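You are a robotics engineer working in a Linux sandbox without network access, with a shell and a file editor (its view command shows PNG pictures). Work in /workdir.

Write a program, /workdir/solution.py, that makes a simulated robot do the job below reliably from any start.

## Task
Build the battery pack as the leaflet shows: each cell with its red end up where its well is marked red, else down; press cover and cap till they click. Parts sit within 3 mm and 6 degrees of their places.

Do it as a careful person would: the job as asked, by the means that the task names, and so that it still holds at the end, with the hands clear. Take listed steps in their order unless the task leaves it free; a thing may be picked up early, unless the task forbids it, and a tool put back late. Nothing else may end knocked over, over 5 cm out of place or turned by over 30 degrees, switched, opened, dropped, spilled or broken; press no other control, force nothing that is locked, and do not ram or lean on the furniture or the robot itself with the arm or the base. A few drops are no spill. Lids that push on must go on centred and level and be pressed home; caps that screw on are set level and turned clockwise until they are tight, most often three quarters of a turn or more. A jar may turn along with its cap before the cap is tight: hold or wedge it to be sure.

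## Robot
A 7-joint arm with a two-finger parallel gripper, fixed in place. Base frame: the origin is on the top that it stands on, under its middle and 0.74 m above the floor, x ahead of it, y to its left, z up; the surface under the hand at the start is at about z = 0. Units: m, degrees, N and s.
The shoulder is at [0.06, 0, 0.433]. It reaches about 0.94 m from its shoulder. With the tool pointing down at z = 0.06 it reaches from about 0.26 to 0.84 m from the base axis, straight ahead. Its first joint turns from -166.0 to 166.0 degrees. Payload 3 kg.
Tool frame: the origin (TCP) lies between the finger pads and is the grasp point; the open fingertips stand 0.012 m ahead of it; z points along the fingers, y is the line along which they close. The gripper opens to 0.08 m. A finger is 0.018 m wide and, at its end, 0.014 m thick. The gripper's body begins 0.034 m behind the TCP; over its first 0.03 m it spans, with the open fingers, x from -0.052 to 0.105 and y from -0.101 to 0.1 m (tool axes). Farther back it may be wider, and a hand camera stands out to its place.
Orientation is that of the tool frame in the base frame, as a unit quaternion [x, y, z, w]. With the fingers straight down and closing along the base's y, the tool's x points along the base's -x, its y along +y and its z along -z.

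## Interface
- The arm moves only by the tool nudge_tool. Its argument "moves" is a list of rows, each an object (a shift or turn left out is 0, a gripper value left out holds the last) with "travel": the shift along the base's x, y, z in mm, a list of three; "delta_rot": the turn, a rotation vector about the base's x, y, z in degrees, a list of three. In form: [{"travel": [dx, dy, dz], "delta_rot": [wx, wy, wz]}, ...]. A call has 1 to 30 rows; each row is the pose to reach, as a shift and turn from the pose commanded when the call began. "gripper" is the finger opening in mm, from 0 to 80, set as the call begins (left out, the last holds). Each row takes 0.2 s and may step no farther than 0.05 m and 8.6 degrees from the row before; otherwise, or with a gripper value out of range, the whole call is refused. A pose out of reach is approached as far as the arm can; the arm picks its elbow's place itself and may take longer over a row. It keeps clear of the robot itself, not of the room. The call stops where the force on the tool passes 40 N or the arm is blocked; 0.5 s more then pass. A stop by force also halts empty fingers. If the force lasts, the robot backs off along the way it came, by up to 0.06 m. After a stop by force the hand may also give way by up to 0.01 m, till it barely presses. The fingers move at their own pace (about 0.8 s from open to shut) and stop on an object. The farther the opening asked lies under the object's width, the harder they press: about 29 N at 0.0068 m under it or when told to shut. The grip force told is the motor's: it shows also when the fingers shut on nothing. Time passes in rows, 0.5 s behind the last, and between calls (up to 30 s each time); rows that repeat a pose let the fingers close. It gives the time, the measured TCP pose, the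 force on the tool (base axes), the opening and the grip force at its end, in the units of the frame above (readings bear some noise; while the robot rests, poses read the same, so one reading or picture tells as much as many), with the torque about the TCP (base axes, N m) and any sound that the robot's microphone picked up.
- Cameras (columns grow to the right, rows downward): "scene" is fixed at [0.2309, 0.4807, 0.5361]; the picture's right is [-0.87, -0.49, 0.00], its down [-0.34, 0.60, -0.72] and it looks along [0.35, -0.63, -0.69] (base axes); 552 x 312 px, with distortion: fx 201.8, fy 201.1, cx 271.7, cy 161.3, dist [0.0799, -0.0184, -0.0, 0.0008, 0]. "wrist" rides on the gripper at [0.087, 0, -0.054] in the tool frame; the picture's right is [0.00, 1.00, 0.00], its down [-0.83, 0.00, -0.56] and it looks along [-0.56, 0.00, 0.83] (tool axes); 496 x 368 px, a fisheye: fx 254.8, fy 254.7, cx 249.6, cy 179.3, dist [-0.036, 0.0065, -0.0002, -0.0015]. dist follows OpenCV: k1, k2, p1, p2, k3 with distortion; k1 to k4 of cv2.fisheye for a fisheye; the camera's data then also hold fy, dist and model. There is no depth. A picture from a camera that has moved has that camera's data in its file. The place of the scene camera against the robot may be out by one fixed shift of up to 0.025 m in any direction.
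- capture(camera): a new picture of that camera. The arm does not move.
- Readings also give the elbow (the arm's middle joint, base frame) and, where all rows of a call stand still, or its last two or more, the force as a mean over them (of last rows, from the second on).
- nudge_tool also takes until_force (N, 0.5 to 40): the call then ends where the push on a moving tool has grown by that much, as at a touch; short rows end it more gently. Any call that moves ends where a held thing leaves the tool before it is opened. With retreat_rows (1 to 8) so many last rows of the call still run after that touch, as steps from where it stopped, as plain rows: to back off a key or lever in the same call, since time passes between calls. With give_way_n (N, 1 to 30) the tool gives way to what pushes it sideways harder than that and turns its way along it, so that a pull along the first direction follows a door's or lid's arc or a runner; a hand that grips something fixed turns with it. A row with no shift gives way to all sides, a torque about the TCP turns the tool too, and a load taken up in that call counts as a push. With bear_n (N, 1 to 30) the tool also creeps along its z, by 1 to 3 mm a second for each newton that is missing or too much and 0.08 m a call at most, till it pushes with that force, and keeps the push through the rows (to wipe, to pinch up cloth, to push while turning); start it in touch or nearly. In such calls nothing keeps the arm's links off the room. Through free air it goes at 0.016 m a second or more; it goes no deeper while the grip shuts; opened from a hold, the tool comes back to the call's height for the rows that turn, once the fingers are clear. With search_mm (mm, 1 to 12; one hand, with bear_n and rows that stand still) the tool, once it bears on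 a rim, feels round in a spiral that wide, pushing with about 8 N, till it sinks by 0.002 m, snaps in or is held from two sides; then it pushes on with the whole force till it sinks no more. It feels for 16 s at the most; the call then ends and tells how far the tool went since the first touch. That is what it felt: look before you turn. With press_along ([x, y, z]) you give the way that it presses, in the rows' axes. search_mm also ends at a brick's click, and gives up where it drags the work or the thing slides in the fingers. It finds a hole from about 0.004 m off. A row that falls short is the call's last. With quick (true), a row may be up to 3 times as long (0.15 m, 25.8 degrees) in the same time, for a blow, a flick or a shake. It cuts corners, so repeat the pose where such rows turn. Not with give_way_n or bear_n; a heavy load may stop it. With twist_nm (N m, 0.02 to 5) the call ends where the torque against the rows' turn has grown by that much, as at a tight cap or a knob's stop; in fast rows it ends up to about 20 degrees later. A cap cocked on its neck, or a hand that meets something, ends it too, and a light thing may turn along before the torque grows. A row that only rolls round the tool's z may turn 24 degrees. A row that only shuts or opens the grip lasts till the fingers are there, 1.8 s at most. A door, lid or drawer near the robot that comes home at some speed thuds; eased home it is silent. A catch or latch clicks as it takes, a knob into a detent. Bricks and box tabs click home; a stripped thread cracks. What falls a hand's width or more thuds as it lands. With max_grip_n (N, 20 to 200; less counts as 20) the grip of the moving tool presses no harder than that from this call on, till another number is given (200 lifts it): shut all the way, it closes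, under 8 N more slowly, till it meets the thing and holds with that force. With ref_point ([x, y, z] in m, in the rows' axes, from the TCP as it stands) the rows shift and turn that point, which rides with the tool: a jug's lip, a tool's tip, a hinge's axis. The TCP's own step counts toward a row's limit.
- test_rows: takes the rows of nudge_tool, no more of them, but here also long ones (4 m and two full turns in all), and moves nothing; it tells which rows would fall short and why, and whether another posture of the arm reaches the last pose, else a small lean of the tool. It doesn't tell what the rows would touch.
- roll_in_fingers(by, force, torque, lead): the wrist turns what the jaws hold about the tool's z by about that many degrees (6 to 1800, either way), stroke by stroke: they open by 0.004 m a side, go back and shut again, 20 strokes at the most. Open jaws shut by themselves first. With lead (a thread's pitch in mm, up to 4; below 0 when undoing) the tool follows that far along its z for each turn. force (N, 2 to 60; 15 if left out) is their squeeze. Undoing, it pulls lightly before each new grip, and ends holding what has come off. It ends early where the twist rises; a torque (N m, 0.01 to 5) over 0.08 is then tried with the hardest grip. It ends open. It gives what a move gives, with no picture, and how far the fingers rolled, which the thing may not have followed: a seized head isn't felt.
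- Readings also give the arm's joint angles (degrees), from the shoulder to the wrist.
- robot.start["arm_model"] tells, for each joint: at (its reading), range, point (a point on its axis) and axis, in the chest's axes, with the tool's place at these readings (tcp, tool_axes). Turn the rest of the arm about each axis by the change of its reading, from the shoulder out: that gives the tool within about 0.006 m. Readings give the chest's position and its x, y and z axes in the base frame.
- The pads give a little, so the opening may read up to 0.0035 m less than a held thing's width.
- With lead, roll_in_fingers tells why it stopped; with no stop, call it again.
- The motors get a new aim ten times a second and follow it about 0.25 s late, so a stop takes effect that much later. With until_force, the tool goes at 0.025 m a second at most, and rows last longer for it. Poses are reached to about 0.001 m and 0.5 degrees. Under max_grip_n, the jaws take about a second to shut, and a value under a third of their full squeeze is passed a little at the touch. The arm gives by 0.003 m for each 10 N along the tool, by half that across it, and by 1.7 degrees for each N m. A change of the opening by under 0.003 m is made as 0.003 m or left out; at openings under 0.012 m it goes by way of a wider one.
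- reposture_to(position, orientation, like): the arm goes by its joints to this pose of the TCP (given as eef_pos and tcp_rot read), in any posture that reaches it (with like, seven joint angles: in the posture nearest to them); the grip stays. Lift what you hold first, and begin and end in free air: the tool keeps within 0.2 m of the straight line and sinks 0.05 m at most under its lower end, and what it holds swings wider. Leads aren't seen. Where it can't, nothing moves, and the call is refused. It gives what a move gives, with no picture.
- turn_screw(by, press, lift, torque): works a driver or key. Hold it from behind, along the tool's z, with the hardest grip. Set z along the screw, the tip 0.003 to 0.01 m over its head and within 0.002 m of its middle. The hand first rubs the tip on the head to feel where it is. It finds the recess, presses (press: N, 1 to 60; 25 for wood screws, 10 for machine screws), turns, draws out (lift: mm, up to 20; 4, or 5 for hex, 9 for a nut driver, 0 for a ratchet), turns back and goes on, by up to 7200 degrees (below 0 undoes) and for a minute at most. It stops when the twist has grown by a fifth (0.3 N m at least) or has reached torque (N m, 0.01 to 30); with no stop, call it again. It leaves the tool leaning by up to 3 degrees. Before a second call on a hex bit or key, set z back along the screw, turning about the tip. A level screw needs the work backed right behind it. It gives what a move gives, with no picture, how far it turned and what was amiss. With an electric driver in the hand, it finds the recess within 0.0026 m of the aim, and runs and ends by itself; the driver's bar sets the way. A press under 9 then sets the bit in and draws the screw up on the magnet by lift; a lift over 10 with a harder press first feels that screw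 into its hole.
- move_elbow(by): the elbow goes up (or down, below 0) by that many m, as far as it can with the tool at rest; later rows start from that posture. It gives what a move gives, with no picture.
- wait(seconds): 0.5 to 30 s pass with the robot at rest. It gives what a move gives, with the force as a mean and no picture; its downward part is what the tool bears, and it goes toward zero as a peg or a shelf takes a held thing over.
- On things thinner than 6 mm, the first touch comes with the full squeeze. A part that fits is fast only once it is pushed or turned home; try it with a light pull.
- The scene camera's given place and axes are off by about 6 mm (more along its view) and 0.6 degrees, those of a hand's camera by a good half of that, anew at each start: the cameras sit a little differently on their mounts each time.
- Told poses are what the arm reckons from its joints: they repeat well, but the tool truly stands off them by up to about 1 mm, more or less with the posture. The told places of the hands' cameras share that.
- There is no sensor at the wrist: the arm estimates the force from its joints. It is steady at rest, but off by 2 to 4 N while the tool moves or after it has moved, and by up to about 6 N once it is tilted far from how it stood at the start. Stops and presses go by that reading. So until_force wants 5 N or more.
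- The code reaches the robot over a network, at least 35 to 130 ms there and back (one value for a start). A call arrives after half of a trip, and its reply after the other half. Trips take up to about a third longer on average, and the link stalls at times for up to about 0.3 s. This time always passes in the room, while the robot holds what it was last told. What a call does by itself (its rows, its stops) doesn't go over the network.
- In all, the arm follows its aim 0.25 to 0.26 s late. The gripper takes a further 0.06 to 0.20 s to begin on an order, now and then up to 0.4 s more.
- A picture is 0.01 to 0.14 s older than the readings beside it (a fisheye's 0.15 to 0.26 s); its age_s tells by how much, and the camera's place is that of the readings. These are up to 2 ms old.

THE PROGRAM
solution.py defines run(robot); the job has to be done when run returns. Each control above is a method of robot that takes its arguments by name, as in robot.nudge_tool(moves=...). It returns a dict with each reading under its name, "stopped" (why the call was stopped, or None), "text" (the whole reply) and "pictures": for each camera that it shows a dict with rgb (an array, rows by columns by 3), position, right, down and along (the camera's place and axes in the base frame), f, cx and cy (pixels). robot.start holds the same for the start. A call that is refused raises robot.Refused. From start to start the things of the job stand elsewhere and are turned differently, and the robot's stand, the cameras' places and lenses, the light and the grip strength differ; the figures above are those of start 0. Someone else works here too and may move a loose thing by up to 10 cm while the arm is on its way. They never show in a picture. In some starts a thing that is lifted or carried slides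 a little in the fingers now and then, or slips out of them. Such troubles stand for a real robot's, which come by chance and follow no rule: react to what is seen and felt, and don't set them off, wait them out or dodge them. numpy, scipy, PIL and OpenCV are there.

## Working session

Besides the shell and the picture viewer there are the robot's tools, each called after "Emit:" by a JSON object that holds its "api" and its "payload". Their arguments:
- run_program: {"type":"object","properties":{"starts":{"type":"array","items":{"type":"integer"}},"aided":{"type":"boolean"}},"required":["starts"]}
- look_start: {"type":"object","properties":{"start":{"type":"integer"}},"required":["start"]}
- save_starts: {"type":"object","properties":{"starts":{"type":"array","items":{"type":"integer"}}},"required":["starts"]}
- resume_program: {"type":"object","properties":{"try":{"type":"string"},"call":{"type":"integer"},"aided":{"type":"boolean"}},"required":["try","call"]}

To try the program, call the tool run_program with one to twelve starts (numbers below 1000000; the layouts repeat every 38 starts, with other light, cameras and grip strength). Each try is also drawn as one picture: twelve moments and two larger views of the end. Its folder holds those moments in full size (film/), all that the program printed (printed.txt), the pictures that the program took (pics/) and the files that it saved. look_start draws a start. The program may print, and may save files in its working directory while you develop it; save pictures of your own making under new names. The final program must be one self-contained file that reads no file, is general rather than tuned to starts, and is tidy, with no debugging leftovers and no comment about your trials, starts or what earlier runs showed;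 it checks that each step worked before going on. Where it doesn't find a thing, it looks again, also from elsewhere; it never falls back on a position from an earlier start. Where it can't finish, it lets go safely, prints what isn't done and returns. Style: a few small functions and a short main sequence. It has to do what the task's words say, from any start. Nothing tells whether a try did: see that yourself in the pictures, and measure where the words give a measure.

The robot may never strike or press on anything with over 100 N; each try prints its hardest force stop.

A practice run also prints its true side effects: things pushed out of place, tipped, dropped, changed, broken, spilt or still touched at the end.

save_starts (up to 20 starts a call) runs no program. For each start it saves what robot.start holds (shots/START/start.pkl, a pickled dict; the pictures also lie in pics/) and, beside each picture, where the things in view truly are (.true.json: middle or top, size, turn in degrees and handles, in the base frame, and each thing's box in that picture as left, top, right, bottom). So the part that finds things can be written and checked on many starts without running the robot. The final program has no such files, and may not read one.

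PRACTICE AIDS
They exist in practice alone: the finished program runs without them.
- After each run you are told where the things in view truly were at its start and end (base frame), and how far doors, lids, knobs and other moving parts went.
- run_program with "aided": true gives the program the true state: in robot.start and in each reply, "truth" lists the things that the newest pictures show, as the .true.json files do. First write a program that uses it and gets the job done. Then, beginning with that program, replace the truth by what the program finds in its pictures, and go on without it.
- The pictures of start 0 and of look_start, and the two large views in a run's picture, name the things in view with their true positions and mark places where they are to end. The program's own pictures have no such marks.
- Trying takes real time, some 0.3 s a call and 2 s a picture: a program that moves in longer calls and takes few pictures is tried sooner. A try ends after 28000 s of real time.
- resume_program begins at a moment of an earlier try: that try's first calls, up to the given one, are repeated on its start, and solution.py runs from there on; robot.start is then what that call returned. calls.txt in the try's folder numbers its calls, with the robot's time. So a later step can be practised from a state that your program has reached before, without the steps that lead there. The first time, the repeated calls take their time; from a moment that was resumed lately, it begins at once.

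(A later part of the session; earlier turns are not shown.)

```bash
cd /workdir; cat src/a_geom.py src/b_parts.py
```

```text
"""Builds the battery pack: spacer, eight cells, link board, cover and cap.

Each part is found by fitting its outline to pictures of the hand's camera, gripped where the hand has most room,
and felt into its place by light touches. A part that was moved, has slid or has fallen is sought and taken anew.
"""
import contextlib
import itertools
from dataclasses import dataclass, field

import cv2
import numpy as np
from scipy.ndimage import gaussian_filter, gaussian_filter1d, maximum_filter
from scipy.spatial.transform import Rotation

MM = 0.001
DEG = np.pi / 180
inv = np.linalg.inv
norm = np.linalg.norm
RANDOM = np.random.default_rng(0)


# ---------------------------------------------------------------- geometry

def pose(x=0.0, y=0.0, z=0.0, yaw=0.0, pitch=0.0, roll=0.0):
    T = np.eye(4)
    T[:3, :3] = Rotation.from_euler("ZYX", [yaw, pitch, roll]).as_matrix()
    T[:3, 3] = x, y, z
    return T


def numbers(T):
    """The arguments of pose() that give T."""
    return np.r_[T[:3, 3], Rotation.from_matrix(T[:3, :3]).as_euler("ZYX")]


def apply(T, points):
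    return points @ T[:3, :3].T + T[:3, 3]


def raised(T, height):
    return pose(z=height) @ T


def apart(A, B):
    """The level distance between two poses."""
    return norm(A[:2, 3] - B[:2, 3])


def wrap(angle):
    return (angle + np.pi) % (2 * np.pi) - np.pi


def tilt(T):
    """The angle between a pose's z and the vertical."""
    return np.arccos(np.clip(T[2, 2], -1, 1))


def box(x, y, z):
    """A solid, from its spans in mm: the pose of its middle and its half sizes."""
    spans = np.array([x, y, z]) * MM
    return pose(*spans.mean(1)), abs(spans[:, 1] - spans[:, 0]) / 2


def moved(T, solids):
    return [(T @ middle, half) for middle, half in solids]


def hidden(points, eye, solids):
    """Which points lie behind a solid, seen from the eye."""
    behind = np.zeros(len(points), bool)
    for middle, half in solids:
        a, b = apply(inv(middle), eye), apply(inv(middle), points)
        t = (np.array([-half, half])[:, None] - a) / (b - a + 1e-12)
        enter, leave = t.min(0).max(1), t.max(0).min(1)
        behind |= (enter < leave) & (enter < 0.99) & (leave > 0)
    return behind


def gap(points, solids):
    """The least distance from the points to the solids; below zero inside one."""
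    least = 1.0
    for middle, half in solids:
        d = abs(apply(inv(middle), points)) - half
        least = min(least, (norm(np.maximum(d, 0), axis=1) + np.minimum(d.max(1), 0)).min())
    return least


def lattice(solids, step=0.01):
    """Points that fill the solids."""
    return np.concatenate([
        apply(middle, np.array(list(itertools.product(*[np.linspace(-h, h, int(2 * h / step) + 2) for h in half]))))
        for middle, half in solids])


# ---------------------------------------------------------------- the parts

DOWN = np.diag([-1.0, 1, -1, 1])    # the tool's pose when it points straight down

# A tint is a mix of red, green and blue that is higher inside an outline than outside it.
BRIGHT = np.full(3, 1 / 3)
RED = np.array([1, -1, 0])
ORANGE = np.array([1, -0.5, -0.3])
WARM = np.array([1, 0, -1])
NOT_GREEN = np.array([0.6, -1, 0.5])


def loop(x, y, z, length, width, radius, tint):
    """Edge points round a level, rounded rectangle (mm); each has a place, a normal, a tangent and a tint."""
    angle = (np.arange(65) + 0.5) * np.pi / 32
    ring = np.c_[np.cos(angle), np.sin(angle)]
    line = np.sign(ring) * [length / 2 - radius, width / 2 - radius] + radius * ring
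    arc = np.r_[0, np.cumsum(norm(np.diff(line, axis=0), axis=1))]
    at = np.linspace(0, arc[-1], int(2.5 * arc[-1] ** 0.6), endpoint=False)
    xy, out = (np.c_[np.interp(at, arc, v[:, 0]), np.interp(at, arc, v[:, 1]), 0 * at] for v in (line, ring))
    return np.stack([(xy + [x, y, z]) * MM, out, np.cross([0, 0, 1], out), 0 * out + tint], 1)


def disc(x, y, z, radius, tint):
    return loop(x, y, z, 2 * radius, 2 * radius, radius, tint)


def line(start, end, out, tint):
    """Edge points along a straight line (mm)."""
    points = np.linspace(start, end, int(norm(np.subtract(end, start)) / 12) + 2) * MM
    return np.stack([points] + [0 * points + v for v in (out, points[-1] - points[0], tint)], 1)


def walls(length, width, thickness, height):
    """Four solids that stand round a hollow (mm)."""
    x, y = length / 2, width / 2
    return [solid for s in (-1, 1) for solid in (box((2 - x, x - 2), (s * y, s * (y - thickness)), (0, height)),
                                                 box((s * x, s * (x - thickness)), (2 - y, y - 2), (0, height)))]


@dataclass
class Grasp:
    tool: np.ndarray        # the tool's pose in the part's frame
    width: float            # the part's width between the pads
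    cost: float = 0         # how much less welcome it is than others


def grips(x, z, widths, cost=0):
    """Grasps at a point of a part (mm), for each turn of the hand (degrees) and the part's width that way (mm)."""
    return [Grasp(pose(x * MM, 0, z * MM, yaw * DEG, lean * DEG) @ DOWN, width * MM, cost)
            for yaw, width in widths.items() for lean in (0, 15, -15, 30, 45)]


@dataclass(eq=False)
class Part:
    """A thing in its own frame: the origin is under its middle, x points to the latch end."""
    name: str
    marks: list             # outlines on its faces: holes, labels, contacts
    prisms: list            # the outline of a top, and the heights (mm) at which its wall ends or changes colour
    solids: list
    turns: int              # in how many turns it looks the same; 0 for a cell
    grasps: list = field(default_factory=list)
    entry: float = 0        # how far above its seat it first meets the pack
    drop: float = 0         # how far above its seat it is let go, to keep the fingers off its neighbours
    floor: float = None     # the height at which cells stand in its holes
    clicks: bool = False

    def turned(self, T):
        """The poses that look the same as T. The first of a tilted cell has its x to the ground."""
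        count = self.turns or 12
        if not self.turns and tilt(T) > 4 * DEG:
            T, count = pose(*T[:3, 3], np.arctan2(T[1, 2], T[0, 2]), tilt(T)), 24
        return [T @ pose(yaw=yaw) for yaw in np.linspace(0, 2 * np.pi, count, endpoint=False)]

    def outline(self, eye):
        """The marks, and the silhouette as seen from the eye, which has no tint."""
        edges = list(self.marks)
        for top, feet in self.prisms:
            top = top * [[1], [1], [1], [0]]
            facing = ((eye - top[:, 0]) * top[:, 1]).sum(1) > 0
            edges.append(top[facing != (eye[2] > top[0, 0, 2])])
            for foot in feet:
                edges.append(top[facing | (foot == feet[-1] and eye[2] < foot * MM)])
                edges[-1][:, 0, 2] = foot * MM
            for corner in top[facing != np.roll(facing, 1)]:
                heights = np.arange(feet[-1] * MM + 0.003, corner[0, 2] - 0.002, 0.003)
                edges.append(np.tile(corner, (len(heights), 1, 1)))
                edges[-1][:, 0, 2], edges[-1][:, 2] = heights, [0, 0, 1]
        return np.concatenate(edges)


WELLS = [(x, y) for x in (-39, -13, 13, 39) for y in (-13, 13)]
FLOOR, RIM, CELL_HEIGHT, CELL_RADIUS = 14.3 * MM, 32 * MM, 43 * MM, 11 * MM

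CASE = Part(
    "case",
    marks=[disc(x, y, FLOOR / MM, 9, np.array([1, -0.3, 0])) for x, y in WELLS] + [loop(0, 0, 20, 163.4, 103.3, 6, RED)],
    prisms=[(loop(0, 0, RIM / MM, 118, 66, 8.5, -WARM), [20])],
    solids=[box((-80, 80), (-50, 50), (0, 13))] + walls(162, 102, 16, 19) + walls(117, 65, 2, 31), turns=2)
SPACER = Part(
    "spacer",
    marks=[disc(x, y, 30.2, 11.65, -BRIGHT) for x, y in WELLS],
    prisms=[(loop(0, 0, 30.2, 109.7, 57.7, 7.4, BRIGHT), [0])],
    solids=[box((-53, 53), (-27, 27), (1, 29))] + [box((x - 2.2, x + 2.2), (-2.2, 2.2), (29, 51)) for x in (-26, 0, 26)],
    turns=2, grasps=grips(0, 33, {0: 58}) + grips(0, 45, {90: 56.4}, 2), entry=RIM - FLOOR, floor=0)
RED_CELL = Part(
    "red-up cell",
    marks=[disc(0, 0, 43, 4.3, -RED)],
    prisms=[(disc(0, 0, 42, 11.15, RED), [35.3, 0.2])],
    solids=[solid for yaw in (0, 60, 120) for solid in moved(pose(yaw=yaw * DEG), [box((-9.4, 9.4), (-5.4, 5.4), (1, 42))])],
    turns=0, grasps=grips(0, 44, {0: 22}), entry=30.2 * MM, drop=14 * MM)
WHITE_CELL = Part(
    "white-up cell",
    marks=[disc(0, 0, 43, 9.3, NOT_GREEN)],
    prisms=[(disc(0, 0, 42, 11.15, np.zeros(3)), [7, 0.5])],
    solids=RED_CELL.solids, turns=0, grasps=RED_CELL.grasps, entry=RED_CELL.entry, drop=RED_CELL.drop)
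BOARD = Part(
    "link board",
    marks=[disc(x, 0, 2.4, 2.7, -ORANGE) for x in (-26, 0)]
    + [loop(x, y, 2.4, 24.2, 8.2, 0.3, -WARM) for x in (-26, 1) for y in (-15, 15)]
    + [loop(x, 0, 46.2, 4.2, 12.2, 0.3, WARM) for x in (21, 31)],
    prisms=[(loop(0, 0, 2.4, 104.2, 52.2, 8.6, RED), [0])],
    solids=[box((-50, 50), (-24, 24), (0.5, 1.5)), box((15, 37), (-9.5, 9.5), (2, 45))],
    turns=1, grasps=grips(26, 42, {0: 18, 90: 21, 180: 18, 270: 21}), entry=8 * MM)
COVER = Part(
    "cover",
    marks=[loop(-25.2, 0, 38.7, 50.3, 40.3, 0.3, BRIGHT), loop(26, 0, 71.8, 25.8, 21.8, 0.3, -BRIGHT)],
    prisms=[(loop(0, 0, 38.7, 118, 66, 8.6, NOT_GREEN), [0]), (loop(26, 0, 71.8, 33.8, 29.7, 5.7, BRIGHT), [38.7])],
    solids=[box((-56, 56), (-30, 30), (1, 38)), box((10.5, 41.5), (-13, 13), (38, 71))],
    turns=1, grasps=grips(26, 68, {0: 30, 90: 34, 180: 30, 270: 34}), entry=12.5 * MM, clicks=True)
CAP = Part(
    "cap", marks=[],
    prisms=[(loop(0, 0, 14.8, 41, 37, 8.1, ORANGE), [0])],
    solids=[box((-18, 18), (-16, 16), (1, 14))],
    turns=2, grasps=grips(0, 17, {0: 37, 90: 41}), entry=11.5 * MM, clicks=True)
STAND = Part(
    "cell stand",
    marks=[disc(x, y, 17, 12, -BRIGHT) for x in (-27, 27) for y in (-27, 27)],
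    prisms=[(loop(0, 0, 17, 100, 100, 6, RED), [0])],
    solids=[box((-48, 48), (-48, 48), (0, 16.5))], turns=4, floor=5 * MM)
LEAFLET = Part(
    "leaflet",
    marks=[line((-210, 0, 6), (210, 0, 6), (0, -1, 0), BRIGHT)]
    + [line((s * 210, 6, 16), (s * 210, 60, 110), (s, 0, 0), BRIGHT) for s in (-1, 1)],
    prisms=[], solids=moved(pose(roll=60 * DEG), [box((-209, 209), (6, 305), (-30, 2))]), turns=1)
TABLE = box((-2000, 2000), (-2000, 2000), (-100, -0.5))
SUPPLY = {STAND: 2, SPACER: 1, COVER: 1, BOARD: 1, RED_CELL: 4, WHITE_CELL: 4, CAP: 1}

FLIPPED = pose(z=CELL_HEIGHT, roll=np.pi)
LAID = pose(-CELL_HEIGHT / 2, 0, CELL_RADIUS, pitch=90 * DEG)


def side_grip(z, lean, yaw, width=22, cost=0):
    """A grasp of a cell from its side, at a height (mm) and a lean from its axis (degrees)."""
    return Grasp(pose(-5.5 * MM, 0, z * MM, pitch=-lean * DEG) @ pose(yaw=yaw * DEG) @ DOWN, width * MM, cost)


# A slanted hand can hold a cell both lying and standing; the other grasps serve to lay it down or to shift it.
SLANTED = [side_grip(36, 40, 0), side_grip(36, 60, 180, cost=2)]
TUMBLING = (SLANTED + [Grasp(FLIPPED @ grasp.tool, grasp.width, grasp.cost) for grasp in SLANTED + RED_CELL.grasps[:1]]
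            + [side_grip(21.5, lean, yaw) for lean in (70, 90, 110) for yaw in (0, 180)]
            + [side_grip(21.5, 90, yaw, 43) for yaw in (90, 270)])
```

```bash
cd /workdir; cat src/c_vision.py
```

```text
# ---------------------------------------------------------------- seeing

class View:
    """A picture of the hand's camera, with the tool's pose and the camera's mount."""

    def __init__(self, picture, tool, mount, opening):
        self.lens, self.tool, self.camera = picture, tool, tool @ mount
        self.rgb = cv2.GaussianBlur(picture["rgb"].astype(np.float32), (0, 0), 0.6)
        self.fingers = moved(tool, fingers(opening))

    def pixels(self, points):
        """Projects points of the camera's frame through the fisheye."""
        r = np.hypot(points[..., 0], points[..., 1]) + 1e-12
        angle = np.arctan2(r, points[..., 2])
        scale = angle * np.polyval([*self.lens["dist"][3::-1], 1], angle ** 2) / r
        lens = self.lens
        return points[..., :2] * scale[..., None] * [lens["f"], lens["fy"]] + [lens["cx"], lens["cy"]]

    def sample(self, uv):
        return cv2.remap(self.rgb, uv.astype(np.float32), None, cv2.INTER_CUBIC, borderMode=cv2.BORDER_REPLICATE)

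    def shows(self, points, solids=()):
        """Which points are inside the picture and not covered by the hand or the solids."""
        ahead = apply(inv(self.camera), points)
        uv, (h, w) = self.pixels(ahead), self.rgb.shape[:2]
        framed = (ahead[:, 2] > 0) & (uv[:, 1] > 4) & (uv[:, 1] < 0.86 * h) & (norm(uv - [w / 2, h / 2], axis=1) < 0.48 * w)
        return framed & ~hidden(points, self.camera[:3, 3], self.fingers + PLINTH + list(solids))

    def colours(self, points):
        """The colours at a grid of points."""
        return self.sample(self.pixels(apply(inv(self.camera), points))).clip(1)

    def edges(self, outline, T, span):
        """Seeks each point's edge within span pixels (T: the part in the camera's frame).

        Gives where it lies, the way across it, and how much it is to be trusted."""
        point, out, along, tint = outline.transpose(1, 0, 2)
        uv, outer, ahead = (self.pixels(apply(T, point + 1e-4 * way)) for way in (0, out, along))
        across = (ahead - uv) @ [[0, -1], [1, 0]]
        across *= np.where(((outer - uv) * across).sum(1) < 0, -1, 1)[:, None] / (norm(across, axis=1)[:, None] + 1e-12)
        steps = np.arange(-span - 2, span + 2.01, 0.25)
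        rise = 4 * gaussian_filter1d(self.sample(uv[:, None] + steps[:, None] * across[:, None]), 2, 1, 1)[:, 7:-7]
        fall = np.where(tint.any(1)[:, None], -(rise * tint[:, None]).sum(2), 0.6 * norm(rise, axis=2))
        peaks = fall[:, 1:-1] * (fall[:, 1:-1] >= np.maximum(fall[:, :-2], fall[:, 2:]))
        best = (peaks * np.exp(-0.7 * (steps[8:-8] / span) ** 2)).argmax(1)
        a, b, c = (fall[np.arange(len(uv)), best + k] for k in range(3))
        shift = steps[best + 8] + 0.125 * np.clip((a - c) / (a - 2 * b + c - 1e-9), -1, 1)
        return uv + shift[:, None] * across, across, np.clip((peaks[np.arange(len(uv)), best] - 2) / 3, 0, 1)


def adjust(part, views, place, leeway, spans, others=()):
    """Fits numbers x, each within about its leeway of zero, so that the part's edges meet those in the views.

    place(x, view) is the part's pose in the camera's frame. Gives x and the share of edges that were met."""
    stiffness = (np.array(leeway) + 1e-9) ** -2.0
    x = np.zeros(len(leeway))
    for span in spans:
        errors, slopes, trust = [], [], []
        for view in views:
            T, *nudged = (place(x + 1e-5 * e, view) for e in np.eye(len(x) + 1, len(x), -1))
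            outline = part.outline(inv(T)[:3, 3])
            at = view.camera @ T
            outline = outline[view.shows(apply(at, outline[:, 0]), moved(at, part.solids) + list(others))]
            if len(outline):
                goal, across, weight = view.edges(outline, T, span)
                off = np.array([((view.pixels(apply(A, outline[:, 0])) - goal) * across).sum(1) for A in [T] + nudged])
                errors.append(off[0]), slopes.append((off[1:] - off[0]).T / 1e-5), trust.append(weight)
        if not errors:
            return x, 0.0
        e, J, trust = np.concatenate(errors), np.concatenate(slopes), np.concatenate(trust)
        step = np.zeros(len(x))
        for scale in np.geomspace(span, max(0.6, span / 4), 8):
            w = trust / (1 + ((e + J @ step) / scale) ** 2) ** 2
            step = -np.linalg.solve(J.T * w @ J + np.diag(stiffness), J.T * w @ e + stiffness * x)
        x = x + step
    return x, trust[abs(e + J @ step) < 0.7].sum() / max(len(e), 30)


LEVEL = np.array([0.02, 0.02, 0, 0.2, 0, 0])
UPRIGHT = np.array([0.02, 0.02, 0.01, 0.2, 0, 0])
FREE = np.array([0.02, 0.02, 0.01, 0.2, 0.2, 0.2])


def fit(part, T, views, leeway=LEVEL, spans=(6, 4, 3, 2, 2), others=()):
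    """Refines a part's pose. Gives the pose and how well it matches, from 0 to 1."""
    def shifted(x):
        return pose(*(T[:3, 3] + x[:3]), *x[3:]) @ pose(*-T[:3, 3]) @ T

    leeway = leeway * [1, 1, 1, 1 if part.turns else np.sin(tilt(T)), 1, 1]
    x, match = adjust(part, views, lambda x, view: inv(view.camera) @ shifted(x), leeway, spans, others)
    return shifted(x), match


def plan_view(view, grid):
    """A view laid flat on a grid of points: its log colours, and how much each point counts."""
    points = grid.reshape(-1, 3)
    to_eye = view.camera[:3, 3] - points
    weight = view.shows(points) * to_eye[:, 2] / norm(to_eye, axis=1) ** 3
    return np.log(np.maximum(view.colours(grid), 0) + 10), weight.reshape(grid.shape[:2]).astype(np.float32)


def slopes(flats, tint):
    """Which way the tint rises at each point of some plan views, as vectors up to 1 long."""
    total = 0
    for colours, weight in flats:
        rise = np.stack([cv2.Sobel(colours @ tint.astype(np.float32), -1, *d) / 8 for d in ((1, 0), (0, 1))])
        total = total + weight * rise / np.sqrt((rise ** 2).sum(0) + 0.07 ** 2)
    return total / (sum(weight for _, weight in flats) + 1)


def scan(part, views, centre, reach, count):
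    """The likeliest poses of a part that stands at the height of centre, within reach of it, and their scores."""
    edges = np.concatenate(part.marks + [top for top, _ in part.prisms if top[0, 3].any()])
    pitch = max(2 * MM, norm(edges[:, 0], axis=1).max() / 38)
    x, y = np.meshgrid(*[np.arange(-reach, reach, pitch)] * 2)
    grid, size = np.stack([x, y, 0 * x], -1) + centre[:3, 3], len(x)
    yaws = np.arange(0, 360 / part.turns, 4) * DEG if part.turns else np.zeros(1)
    score = np.zeros((len(yaws), size, size), np.float32)
    for z in np.unique(edges[:, 0, 2]):
        flats, level = [plan_view(view, grid + [0, 0, z]) for view in views], edges[edges[:, 0, 2] == z]
        for tint in np.unique(level[:, 3], axis=0):
            field, layer = np.pad(slopes(flats, tint), ((0, 0), (40, 40), (40, 40))), level[(level[:, 3] == tint).all(1)]
            for sheet, yaw in zip(score, yaws):
                shifts = np.rint(apply(pose(yaw=yaw), layer[:, 0])[:, :2] / pitch).astype(int) + 40
                for (u, v), (nx, ny, _) in zip(shifts, apply(pose(yaw=yaw), layer[:, 1]).tolist()):
                    sheet -= nx * field[0, v:v + size, u:u + size] + ny * field[1, v:v + size, u:u + size]
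    top = score.max(0) / len(edges)
    rows, cols = np.nonzero(top == maximum_filter(top, 11))
    order = np.argsort(-top[rows, cols])[:count]
    return [(pose(*grid[r, c], yaws[score[:, r, c].argmax()]), top[r, c]) for r, c in zip(rows[order], cols[order])]


def colour_at(points, views, solids=()):
    """The mean colour that the views show at some points."""
    seen = np.concatenate([view.colours(points[None])[0][view.shows(points, solids)] for view in views])
    return seen.sum(0) / max(len(seen), 1) + 1


def redness(colour):
    return (colour[..., 0] - colour[..., 1]) / (colour[..., 0] + colour[..., 1])


def greenness(colour):
    rest = np.maximum(colour[..., 0], colour[..., 2])
    return (colour[..., 1] - rest) / (colour[..., 1] + rest)


# Points on and beside a cell (mm: towards its red end, sideways, towards the eye), and what green and red count there.
SKIN = np.array([(x, 11 * np.sin(a), 11 * np.cos(a), *counts) for a in (-1, 0, 1)
                 for x, counts in ((-19, (1, 0)), (-9, (1, 0)), (1, (1, 0)), (11, (1, -1)), (16, (0, 1.5)), (19, (0, 1.5)))]
                + [(x, y, 0, -1, 0) for x in (-17, -8, 1, 10) for y in (-13.5, 13.5)]
                + [(18, y, 0, 0, -1) for y in (-13.5, 13.5)] + [(-24, y, 8, -1, 0) for y in (-5, 5)])


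def likeness(middles, axes, views):
    """How much the colours in the views are those of cells with these middles, whose red ends point along the axes."""
    total = 0
    for view in views:
        side = np.cross(axes, view.camera[:3, 3] - middles)
        side /= norm(side, axis=1)[:, None]
        colours = view.colours(middles[:, None] + SKIN[:, :3] * MM @ np.stack([axes, side, np.cross(side, axes)], 1))
        tones = greenness(colours).clip(0, 0.3) @ SKIN[:, 3] + (redness(colours) - 0.15).clip(0, 0.3) @ SKIN[:, 4]
        total = total + tones * view.shows(middles)
    return total


def scan_cell(part, views, centre, reach, count, solids):
    """Poses in which a cell may stand, lean or lie within reach of centre: the greenest places, fitted by colours."""
    across = np.arange(-reach, reach, 0.005)
    grid = np.stack(np.meshgrid(across, across, np.arange(0.01, 0.08, 0.005)), -1) + [*centre[:2, 3], 0]
    seen = np.array([view.shows(grid.reshape(-1, 3)) for view in views])
    green = np.array([greenness(view.colours(grid.reshape(len(grid), -1, 3))).ravel().clip(0, 0.4) for view in views])
    green = gaussian_filter(((green * seen).sum(0) / (seen.sum(0) + 0.5)).reshape(grid.shape[:3]), 1)
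    peaks = green == maximum_filter(green, 5)
    places = [point for point in grid[peaks][np.argsort(-green[peaks])[:8 * count]] if gap(point[None], solids) > 0]
    poses = []
    for place in places[:count]:
        mean, spread = np.r_[place, 0, 0, 0], np.repeat([0.006, 1], 3)
        for _ in range(10):
            middles, axes = np.hsplit(RANDOM.normal(mean, spread, (400, 6)), 2)
            axes /= norm(axes, axis=1)[:, None]
            best = np.c_[middles, axes][np.argsort(-likeness(middles, axes, views))[:20]]
            mean, spread = best.mean(0), 0.3 * spread + best.std(0)
        x, y, z = mean[3:] * (1 if part is RED_CELL else -1)
        poses.append(pose(*mean[:3], np.arctan2(y, x), np.arctan2(np.hypot(x, y), z)) @ pose(z=-CELL_HEIGHT / 2))
    return poses
```

```bash
cd /workdir; cat src/d_arm.py src/e_bench.py
```

```text
# ---------------------------------------------------------------- the arm

SHOULDER = np.array([0.06, 0, 0.433])
UPPER_ARM, FOREARM = 0.327, 0.393
WRIST_MIDDLE = -45 * DEG    # the middle of the last joint's range
PLINTH = [box((-200, 148), (-131, 217), (75, 100)), box((-60, 125), (-70, 70), (100, 430))]
BASE = [box((-200, 148), (-131, 217), (0, 100)), PLINTH[1]]     # the plinth, and what it overhangs
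HAND = [box((-26, 26), (-101, 101), (-130, -34)), box((-52, -26), (-101, 101), (-130, -45)),
        box((26, 101), (-22, 22), (-100, -53)), box((60, 88), (-22, 22), (-53, -38))]
WRIST = [box((-60, 60), (-60, 60), (-280, -130))]


class Setback(Exception):
    """A step did not work."""


def fingers(opening):
    """The fingers as solids in the tool's frame."""
    half = opening / MM / 2
    return [solid for s in (-1, 1) for solid in (box((-9, 9), (s * half, s * (half + 14.5)), (-12, 12)),
                                                 box((-11, 11), (s * (half + 4), s * (half + 28)), (-40, -12)))]


def polar(tool):
    """A tool pose as the arm takes it: reach, bearing, height, the wrist's twist, pitch and roll."""
    x, y, z, yaw, pitch, roll = numbers(pose(-SHOULDER[0]) @ tool @ DOWN)
    bearing = np.arctan2(y, x)
    return np.array([np.hypot(y, x), bearing, z, wrap(bearing - yaw - WRIST_MIDDLE), pitch, roll])


def from_polar(reach, bearing, z, twist, pitch=0.0, roll=0.0):
    x, y = SHOULDER[0] + reach * np.cos(bearing), reach * np.sin(bearing)
    return pose(x, y, z, bearing - twist - WRIST_MIDDLE, pitch, roll) @ DOWN


def slack(tool):
    """How far a tool pose is from the limits of the elbow's folding (m) and of the wrist's bending back (radians)."""
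    shoulder = apply(inv(tool), SHOULDER)
    across, along = norm(shoulder[:2]) - 0.088, -shoulder[2] - 0.207
    span = np.hypot(across, along)
    forearm = np.arccos(min(1, (FOREARM ** 2 + span ** 2 - UPPER_ARM ** 2) / (2 * FOREARM * span)))
    return span - 0.213, np.arctan2(across, along) - forearm + 21 * DEG


def at_least(tool, height):
    return raised(tool, max(0, height - tool[2, 3]))


def crossing(start, goal, height):
    """The corners of a way from above one tool pose to above another, which turns the hand clear of the base."""
    ends = [at_least(T, height) for T in (start, goal)]
    if norm(ends[0] - ends[1]) < 0.1:
        return ends
    return [ends[0], *(from_polar(0.3, *p[1:]) for p in map(polar, ends) if p[0] < 0.3), ends[1]]


class Arm:
    """Moves the tool to poses in the base frame, and takes pictures with the hand's camera."""

    def __init__(self, robot):
        self.robot, self.state = robot, robot.start
        self.aim = self.pose                # the pose last commanded
        self.load = self.held = None        # the part in the fingers, and its pose in the tool's frame
        self.clicks = 0
        self.tried = []                     # tool poses that have been tried on the part now in work
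        picture, camera = robot.start["pictures"]["wrist"], np.eye(4)
        camera[:3] = np.transpose([picture[key] for key in ("right", "down", "along", "position")])
        self.mount = inv(self.pose) @ camera

    @property
    def pose(self):
        T = pose(*self.state["eef_pos"])
        T[:3, :3] = Rotation.from_quat(self.state["tcp_rot"]).as_matrix()
        return T

    @property
    def opening(self):
        return self.state["gripper_width"]

    @property
    def front(self):
        """The fingers and what they hold, as solids in the tool's frame."""
        return fingers(self.opening) + (moved(self.held, self.load.solids) if self.load else [])

    @property
    def cornered(self):
        """Whether the fingers or what they hold would brush the plinth on their way up."""
        return gap(lattice(moved(self.aim, self.front)), BASE) < 0.012

    def call(self, control, **arguments):
        try:
            reply = getattr(self.robot, control)(**arguments)
        except self.robot.Refused as refusal:
            raise Setback(f"the robot refused: {refusal}") from None
        self.clicks += "snap" in reply.get("heard", "")
        return reply

    def look(self):
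        return View(self.call("capture", camera="wrist")["pictures"]["wrist"], self.pose, self.mount, self.opening)

    def path(self, goals, pace=1):
        """Poses, a row apart, that swing round the shoulder through the goals."""
        poses = []
        for a, b in itertools.pairwise(polar(T) for T in [self.aim, *goals]):
            d = b - a
            length, turn = norm([d[0], d[1] * max(a[0], b[0]), d[2]]), norm([d[1] - d[3], d[4], d[5]])
            rows = int(max(length / 0.045 / pace, turn / (8 * DEG) / max(pace, 1))) + 1
            poses += [from_polar(*p) for p in np.linspace(a, b, rows + 1)[1:]]
        return poses

    def rows(self, poses):
        """The rows that lead through the poses; their turns run on past half a turn."""
        rows, last = [], np.zeros(3)
        for T in poses:
            turn = Rotation.from_matrix((T @ inv(self.aim))[:3, :3]).as_rotvec(degrees=True)
            last = min(turn, turn * (1 - 360 / max(norm(turn), 1)), key=lambda way: norm(way - last))
            rows.append({"travel": ((T - self.aim)[:3, 3] / MM).tolist(), "delta_rot": last.tolist()})
        return rows

    def reaches(self, goal, height):
        """Whether the arm can cross over at that height and come down to the goal."""
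        poses = self.path(crossing(self.aim, goal, height) + [goal], 4)
        return "would fall short" not in self.call("test_rows", moves=self.rows(poses))

    def attempt(self, *goals, **options):
        """Moves through the goals. Gives False if the arm was stopped on the way."""
        poses = self.path(goals, 0.6 if self.load else 1)
        for first in range(0, len(poses), 20):
            leg = poses[first:first + 20]
            self.state = self.call("nudge_tool", moves=self.rows(leg), **options)
            stopped = self.state["stopped"] or ""
            if self.load and ("left the tool" in stopped or self.opening < 0.005):
                name, self.load, self.aim = self.load.name, None, self.pose
                raise Setback(f"the {name} slipped from the fingers")
            if "as much as was asked" in stopped:
                self.aim = raised(leg[-1], (self.pose - leg[-1])[2, 3])
                return False
            if stopped or "out of reach" in self.state["text"] or apart(self.pose, leg[-1]) > 0.01:
                self.aim = self.pose
                return False
            self.aim = self.pose if "bear_n" in options else leg[-1]
        return True

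    def move(self, *goals, **options):
        """Moves through the goals and comes to rest."""
        if not self.attempt(*goals, goals[-1], **options):
            raise Setback((self.state["stopped"] or "the arm fell short").split(";")[0])
        if norm((self.pose - self.aim)[:3, 3]) > 1.5 * MM and norm(self.state["wrist_force"]) < 5:
            self.aim = self.pose

    def home_in(self, goal, **options):
        """Moves to the goal, making up for half of the error with which the arm has met its last aim."""
        self.aim = from_polar(*(polar(self.aim) + wrap(polar(self.pose) - polar(self.aim)) / 2))
        self.move(goal, **options)

    def travel(self, goal, height, **options):
        """Rises to the height, crosses over and comes down to the goal."""
        if self.cornered or not self.reaches(goal, height):
            self.unwind()
        up, *way, over = crossing(self.aim, goal, height)
        self.move(up, up, *way, over, over, goal, **options)

    def unwind(self):
        """Takes the hand away from the base, and the elbow back into the upright plane, which it leaves for work there."""
        reach, bearing, _, twist = polar(self.aim)[:4]
        wound, goal = np.abs(self.state["joint angles"])[[2, 4]].max() > 45, from_polar(0.42, bearing, 0.28, 0)
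        if wound or reach < 0.28 or self.cornered:
            self.attempt(raised(self.aim, 0.02) if self.cornered else at_least(self.aim, 0.15 if self.load else 0.125))
            self.attempt(from_polar(0.42, bearing, 0.28, twist), goal)
        if wound:
            note("  unwinding", self.state["joint angles"])  #D
            with contextlib.suppress(Setback):
                self.state = self.call("reposture_to", position=goal[:3, 3].tolist(),
                                       orientation=Rotation.from_matrix(goal[:3, :3]).as_quat().tolist(),
                                       like=[bearing / DEG, 0, 0, 148, 0, 32, WRIST_MIDDLE / DEG])
                self.aim = self.pose
                note("  unwound", self.state["joint angles"])  #D

    def grip(self, opening):
        self.move(self.aim, gripper=float(np.clip(opening / MM, 0, 80)))

    def release(self):
        """Lets go, and lifts the hand clear."""
        self.load = None
        self.grip(self.opening + 0.008)
        self.move(raised(self.aim, 0.05))


# ---------------------------------------------------------------- the bench

def best_find(part, views, centre, reach):
    """The pose of a part that shows plainly in the views, or None."""
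    (T, score), = scan(part, views, centre, reach, 1)
    T, match = fit(part, T, views, UPRIGHT, (8, 6, 4, 3, 2, 2))
    note("find", part.name, fmt(T), score, match)  #D
    return pose(*T[:2, 3], 0, numbers(T)[3]) if score * match > 0.25 else None


def find_case(arm):
    """Looks all round for the case, from where the hand is and then from either side."""
    reach, bearing, z, twist = polar(arm.pose)[:4]
    for swing in (0, -0.6, 0.6):
        for turn in (twist, -120 * DEG, 0, 120 * DEG):
            arm.travel(from_polar(min(reach, 0.4) if swing else reach, bearing + swing, max(z, 0.33), turn), 0.33)
            case = best_find(CASE, [arm.look()], pose(*arm.pose[:2, 3]), 0.45)
            if case is not None:
                return case
    raise Setback("the case was not found")


def survey(arm, case, twist=0.0):
    """Views of the table all round the case."""
    views = []
    for x, y in ((-0.2, 0.1), (-0.2, -0.1), (0.2, -0.1), (0.2, 0.1)):
        reach, bearing = polar(case @ pose(x, y) @ DOWN)[:2]
        spot = np.clip(reach, 0.33, 0.6), np.clip(bearing, -2.5, 2.5), 0.27
        arm.travel(from_polar(*spot, twist - WRIST_MIDDLE, 20 * DEG), 0.27, gripper=80)
        views.append(arm.look())
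    return views


def circle(arm, case):
    """Close views of the case from several sides."""
    reach, bearing = polar(case @ DOWN)[:2]
    views = []
    for twist, z, back, pitch in ((90, 0.16, 0, 0), (0, 0.14, -0.02, -15), (-90, 0.11, 0.03, 0), (0, 0.1, 0.03, 0)):
        arm.travel(from_polar(reach, bearing, z, twist * DEG, pitch * DEG) @ pose(-back), 0.1)
        views.append(arm.look())
    return views


def calibrate(arm, case, views):
    """Fits the camera's mount and the case's pose together. Gives the case, with x towards its latch."""
    x, match = adjust(CASE, views, lambda x, view: inv(view.camera @ pose(*x[:6])) @ case @ pose(*x[6:]),
                      [0.01] * 3 + [0.02] * 3 + [0.02, 0.02, 0, 0.2], (12, 8, 5, 3, 2, 2))
    note("calib", fmt(pose(*x[:6])), fmt(case @ pose(*x[6:])), match)  #D
    if match < 0.5:
        raise Setback("the case could not be measured")
    arm.mount, case = arm.mount @ pose(*x[:6]), case @ pose(*x[6:])
    for view in views:
        view.camera = view.tool @ arm.mount
    latch, solids = line((61, -10, 28), (61, 10, 28), (1, 0, 0), RED)[:, 0], moved(case, CASE.solids)
    return max(CASE.turned(case), key=lambda T: colour_at(apply(T, latch), views, solids) @ RED)


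def solids_of(things):
    return [solid for part, T in things for solid in moved(T, part.solids)]


def on_seat(part, T, seat):
    off = inv(seat) @ T
    return norm(off[:3, 3]) < 0.004 and tilt(off) < 3 * DEG and (not part.turns or abs(numbers(off)[3]) < 4 * DEG)


def colours_agree(part, T, views):
    """Whether a cap shows orange, and a standing cell the right end."""
    if part is CAP:
        red, _, blue = colour_at(apply(T, disc(0, 0, 14.8, 10, RED)[:, 0]), views)
        return red > 1.3 * blue
    if part.turns or tilt(T) > 30 * DEG:
        return True
    end = apply(T, np.concatenate([disc(0, 0, 43, 7, RED), disc(0, 0, 39, 11, RED)])[:, 0])
    return (redness(colour_at(end, views, moved(T, part.solids))) > 0.12) == (part is RED_CELL)


def sleeve(part, T, views):
    """How plainly the views show a cell's colours, the right way round, at that pose; 1 is just enough."""
    middle, axis = apply(T, np.array([[0, 0, CELL_HEIGHT / 2]])), T[None, :3, 2] * (1 if part is RED_CELL else -1)
    (right,), (wrong,) = likeness(middle, axis, views), likeness(middle, -axis, views)
    return right * (right > wrong) / (1.2 + 1.2 * sum(view.shows(middle)[0] for view in views))


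def red_wells(case, views):
    """The wells that are marked red."""
    solids = moved(case, CASE.solids)
    marks = {well: apply(case, disc(*well, FLOOR / MM, 4, RED)[:, 0]) for well in WELLS}
    wells = [well for well, mark in marks.items() if redness(colour_at(mark, views, solids)) > 0.2]
    if len(wells) != SUPPLY[RED_CELL]:
        raise Setback("the marks of the wells could not be read")
    return wells


class Bench:
    """What is known of the things on the table. A thing is a part and its pose."""

    def __init__(self, arm):
        self.arm = arm
        case = find_case(arm)
        far = survey(arm, case)
        case = best_find(CASE, far, case, 0.15)
        if case is None:
            raise Setback("the case was not found")
        close = circle(arm, case)
        self.case = calibrate(arm, case, far + close)
        self.red_wells = red_wells(self.case, close)
        leaflet = best_find(LEAFLET, far, case, 0.5)
        self.fixed = [] if leaflet is None else [(LEAFLET, leaflet)]
        self.pack, self.loose = [(CASE, self.case)], []
        self.doubted = []                                   # poses at which a part was sought in vain
        self.observe(far, case, 0.5)
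        self.bounds = [T[:2, 3] for _, T in self.loose]     # the table reaches at least this far

    def others(self, part=None, T=None):
        """All things but that part at about T."""
        return [(kind, at) for kind, at in self.fixed + self.pack + self.loose if kind is not part or apart(at, T) > 0.015]

    def forget(self, part, T):
        self.loose = [(kind, at) for kind, at in self.loose if kind is not part or apart(at, T) > 0.015]

    def recall(self, part, T):
        """Where the part that was at T has last been seen, if that is close by."""
        for kind, at in self.loose:
            if kind is part and apart(at, T) < 0.012:
                return pose(*(at - T)[:3, 3]) @ T
        raise self.lose(part, T)

    def lose(self, part, T):
        """Notes that a part is not at T after all, and gives the setback."""
        self.forget(part, T)
        self.doubted.append(T)
        return Setback(f"the {part.name} is not where it was seen")

    def missing(self, part):
        return SUPPLY[part] - sum(kind is part for kind, _ in self.pack + self.loose)

    def cross(self, goal, **options):
        """Takes the hand, with what it holds, over everything to a pose above the goal."""
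        arm = self.arm
        points = lattice(WRIST + HAND + fingers(0.08) + arm.front, 0.02)
        top = lattice(solids_of(self.pack + self.loose), 1)[:, 2].max()
        height = top + 0.015 + max(T[2, 3] - apply(T, points)[:, 2].min() for T in (arm.aim, goal))
        for height in height + np.arange(0, 0.15, 0.02):
            way = arm.path(crossing(arm.aim, goal, height))
            if min(gap(apply(at_least(T, height), points), solids_of(self.fixed)) for T in way) > 0.008:
                break
        arm.travel(at_least(goal, height), height, **options)

    def clear_spots(self, part):
        """Poses in which a part could stand on the table with room around it; a cell also lie, or stand on its head."""
        def room(spot):
            return gap(apply(spot, np.array([[0, 0, 0.02], [0, 0, 0.08]])), solids) - abs(polar(spot)[0] - 0.48) / 4

        solids, centre = BASE + solids_of(self.others()), self.case[:2, 3]
        spots = [pose(*(centre + share * (end - centre))) for end in self.bounds for share in (0.5, 0.65, 0.8, 0.95)]
        poses = [T @ pose(yaw=yaw * DEG) for T in sorted(spots, key=room)[-4:] for yaw in range(0, 360, 30)]
        poses = [T for T in poses if gap(apply(T, lattice(part.solids)), solids) > 0.005] or poses
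        return poses if part.turns else poses + [T @ LAID for T in poses] + [T @ FLIPPED for T in poses[-12:]]

    def settled(self, part, T):
        """The pose of a part that stands at about T on the table or in a hole; None if it can't be standing there."""
        floor = 0
        for kind, at in self.others():
            if kind.floor is not None and not part.turns:
                if gap(np.array([[*T[:2, 3], at[2, 3] + 0.01]]), moved(at, kind.solids)) < 0:
                    floor = at[2, 3] + kind.floor
        return pose(*T[:2, 3], floor, numbers(T)[3]) if tilt(T) < 4 * DEG and T[2, 3] < floor + 0.005 else None

    def measure(self, part, T, views, spans=(6, 4, 3, 2, 2), loosely=False):
        """Fits a part near a pose. Gives its pose and match, which is 0 if its colours are wrong."""
        stands = [(kind, at) for kind, at in self.loose if kind is STAND and part is not STAND]
        others, standing = solids_of(stands + self.fixed + self.pack), self.settled(part, T)
        start = T if standing is None else standing
        T, match = fit(part, start, views, FREE if loosely else LEVEL, spans, others)
        return T, match * colours_agree(part, T, views)

    def vacant(self, part, T, room=0.0):
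        """Whether a part could be at T: where nothing else is, or as a cell in a hole."""
        def nested(holder, cell, at):
            return holder.floor is not None and not cell.turns and tilt(at) < 60 * DEG

        things = [(kind, at) for kind, at in self.others() if not nested(kind, part, T) and not nested(part, kind, at)]
        return gap(lattice(moved(T, part.solids)), solids_of(things) + [TABLE]) > room

    def admit(self, part, T, match):
        """Lists a loose part if it shows plainly and has room there."""
        odd = self.settled(part, T) is None
        if match > 0.5 - 0.1 * odd and self.vacant(part, T, -0.002 * odd):
            self.loose.append((part, T))
            note("  seen", part.name, fmt(T), match)  #D

    def observe(self, views, centre, reach):
        """Brings the loose things up to date, as far as the views show them within reach of centre."""
        for part, count in SUPPLY.items():
            if sum(kind is part for kind, _ in self.pack) >= count:
                continue
            shown = [T for kind, T in self.loose if kind is part and apart(T, centre) < reach
                     and any(view.shows(apply(T, lattice(part.solids, 1))).mean() > 0.6 for view in views)]
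            for T in shown:
                self.forget(part, T)
            guesses = shown + [T for T, score in scan(part, views, pose(*centre[:2, 3]), reach, 3 * count) if score > 0.4]
            guesses += [T @ pose(yaw=np.pi / 2) for T in guesses if part is CAP]
            for T, match in sorted((self.measure(part, T, views) for T in guesses), key=lambda found: -found[1]):
                self.admit(part, T, match)

    def grope(self, part, T, views):
        """Fits a part that may be tilted any way, from a rough pose and from others near it.

        Gives the best pose, its match, and how convincing it is (1 is just enough): less so where it was missed."""
        (best, match), middle = self.measure(part, T, views, (4, 3, 2, 2), True), part.solids[0][0]
        for _ in range(12):
            nudge = middle @ pose(*RANDOM.normal(0, [0.002] * 3 + [8 * DEG] * 3)) @ inv(middle)
            found = self.measure(part, (best if match > 0.3 else T) @ nudge, views, (10, 8, 6, 4, 3, 2, 2), True)
            best, match = max((best, match), found, key=lambda found: found[1])
        misses, standing = sum(apart(best, at) < 0.015 for at in self.doubted), self.settled(part, best)
        merit = match / 0.58 if part.turns else sleeve(part, best, views) * (match > 0.5)
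        return best if standing is None else standing, match, merit / (1 + 0.15 * misses)

    def search(self, views, centre, reach):
        """Observes, and seeks what is then missing on top of other things, tilted or, if it is a cell, lying."""
        self.observe(views, centre, reach)
        for part in [part for part in SUPPLY if part.grasps and self.missing(part) > 0]:
            scans = [scan(part, views, pose(*centre[:2, 3], z), reach, 5) for z in np.arange(0, 0.07, 0.015)]
            guesses = [T for T, _ in sorted(itertools.chain(*scans), key=lambda guess: -guess[1])]
            guesses = [T for T in guesses if self.vacant(part, T, -0.004)][:8]
            if not part.turns:
                guesses += scan_cell(part, views, centre, reach, 6, solids_of(self.others()))
            finds = [self.grope(part, T, views) for T in guesses]
            for T, match, merit in sorted(finds, key=lambda find: -find[1] * find[2]):
                note("   cand", part.name, fmt(T), match, merit) if merit > 0.7 else 0  #D
                if merit > 1 and self.missing(part) > 0:
                    self.admit(part, T, match)
        self.relabel()

    def relabel(self):
        """Takes a cell too many of one kind, while one of the other kind is missing, for that one on its head."""
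        for part, other in itertools.permutations((RED_CELL, WHITE_CELL)):
            if self.missing(part) > 0 > self.missing(other):
                T = max((T for kind, T in self.loose if kind is other), key=lambda T: abs(T[2, 3] - STAND.floor))
                self.forget(other, T)
                self.loose.append((part, T @ FLIPPED))
                note("  relabelled", part.name, fmt(T))  #D

    def look_around(self, spot):
        """Searches the table round a spot, from three sides."""
        reach, bearing = polar(spot)[:2]
        views = []
        for twist in (-110, 0, 110):
            self.cross(from_polar(np.clip(reach, 0.36, 0.7), bearing, 0.16, twist * DEG), gripper=80)
            views.append(self.arm.look())
        self.search(views, spot, 0.2)

    def find(self, part):
        """A loose part of that kind: a fallen one if there is one, else the nearest. Surveys the table if none is known."""
        for twist in (0, -90 * DEG, None):
            poses = [T for kind, T in self.loose if kind is part]
            if poses:
                return min(poses, key=lambda T: apart(T, self.case) - tilt(T) - 20 * max(0, T[2, 3] - STAND.floor))
            if twist is not None:
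                self.search(survey(self.arm, self.case, twist), self.case, 0.55)
        raise Setback(f"no {part.name} was found")

    def seat(self, guide, offset):
        return dict(self.pack)[guide] @ offset

    def adopt(self, part, seat):
        """Takes a loose part that sits on the seat into the pack. Gives whether there was one."""
        for kind, T in self.loose:
            T = min(kind.turned(T), key=lambda turned: norm(turned - seat))
            if kind is part and on_seat(part, T, seat):
                self.forget(part, T)
                self.pack.append((part, pose(*T[:2, 3], seat[2, 3], numbers(T)[3])))
                return True
        return False

    def track(self, guide, view, solids=()):
        """Measures a part of the pack anew."""
        index = [part for part, _ in self.pack].index(guide)
        others = solids_of(self.pack[:index] + self.pack[index + 1:]) + list(solids)
        T, match = fit(guide, self.pack[index][1], [view], LEVEL / 100, (3, 2, 2), others)
        note("  track", guide.name, fmt(inv(self.case) @ T)[:4], match)  #D
        if match > 0.5:
            self.pack[index] = guide, T
```

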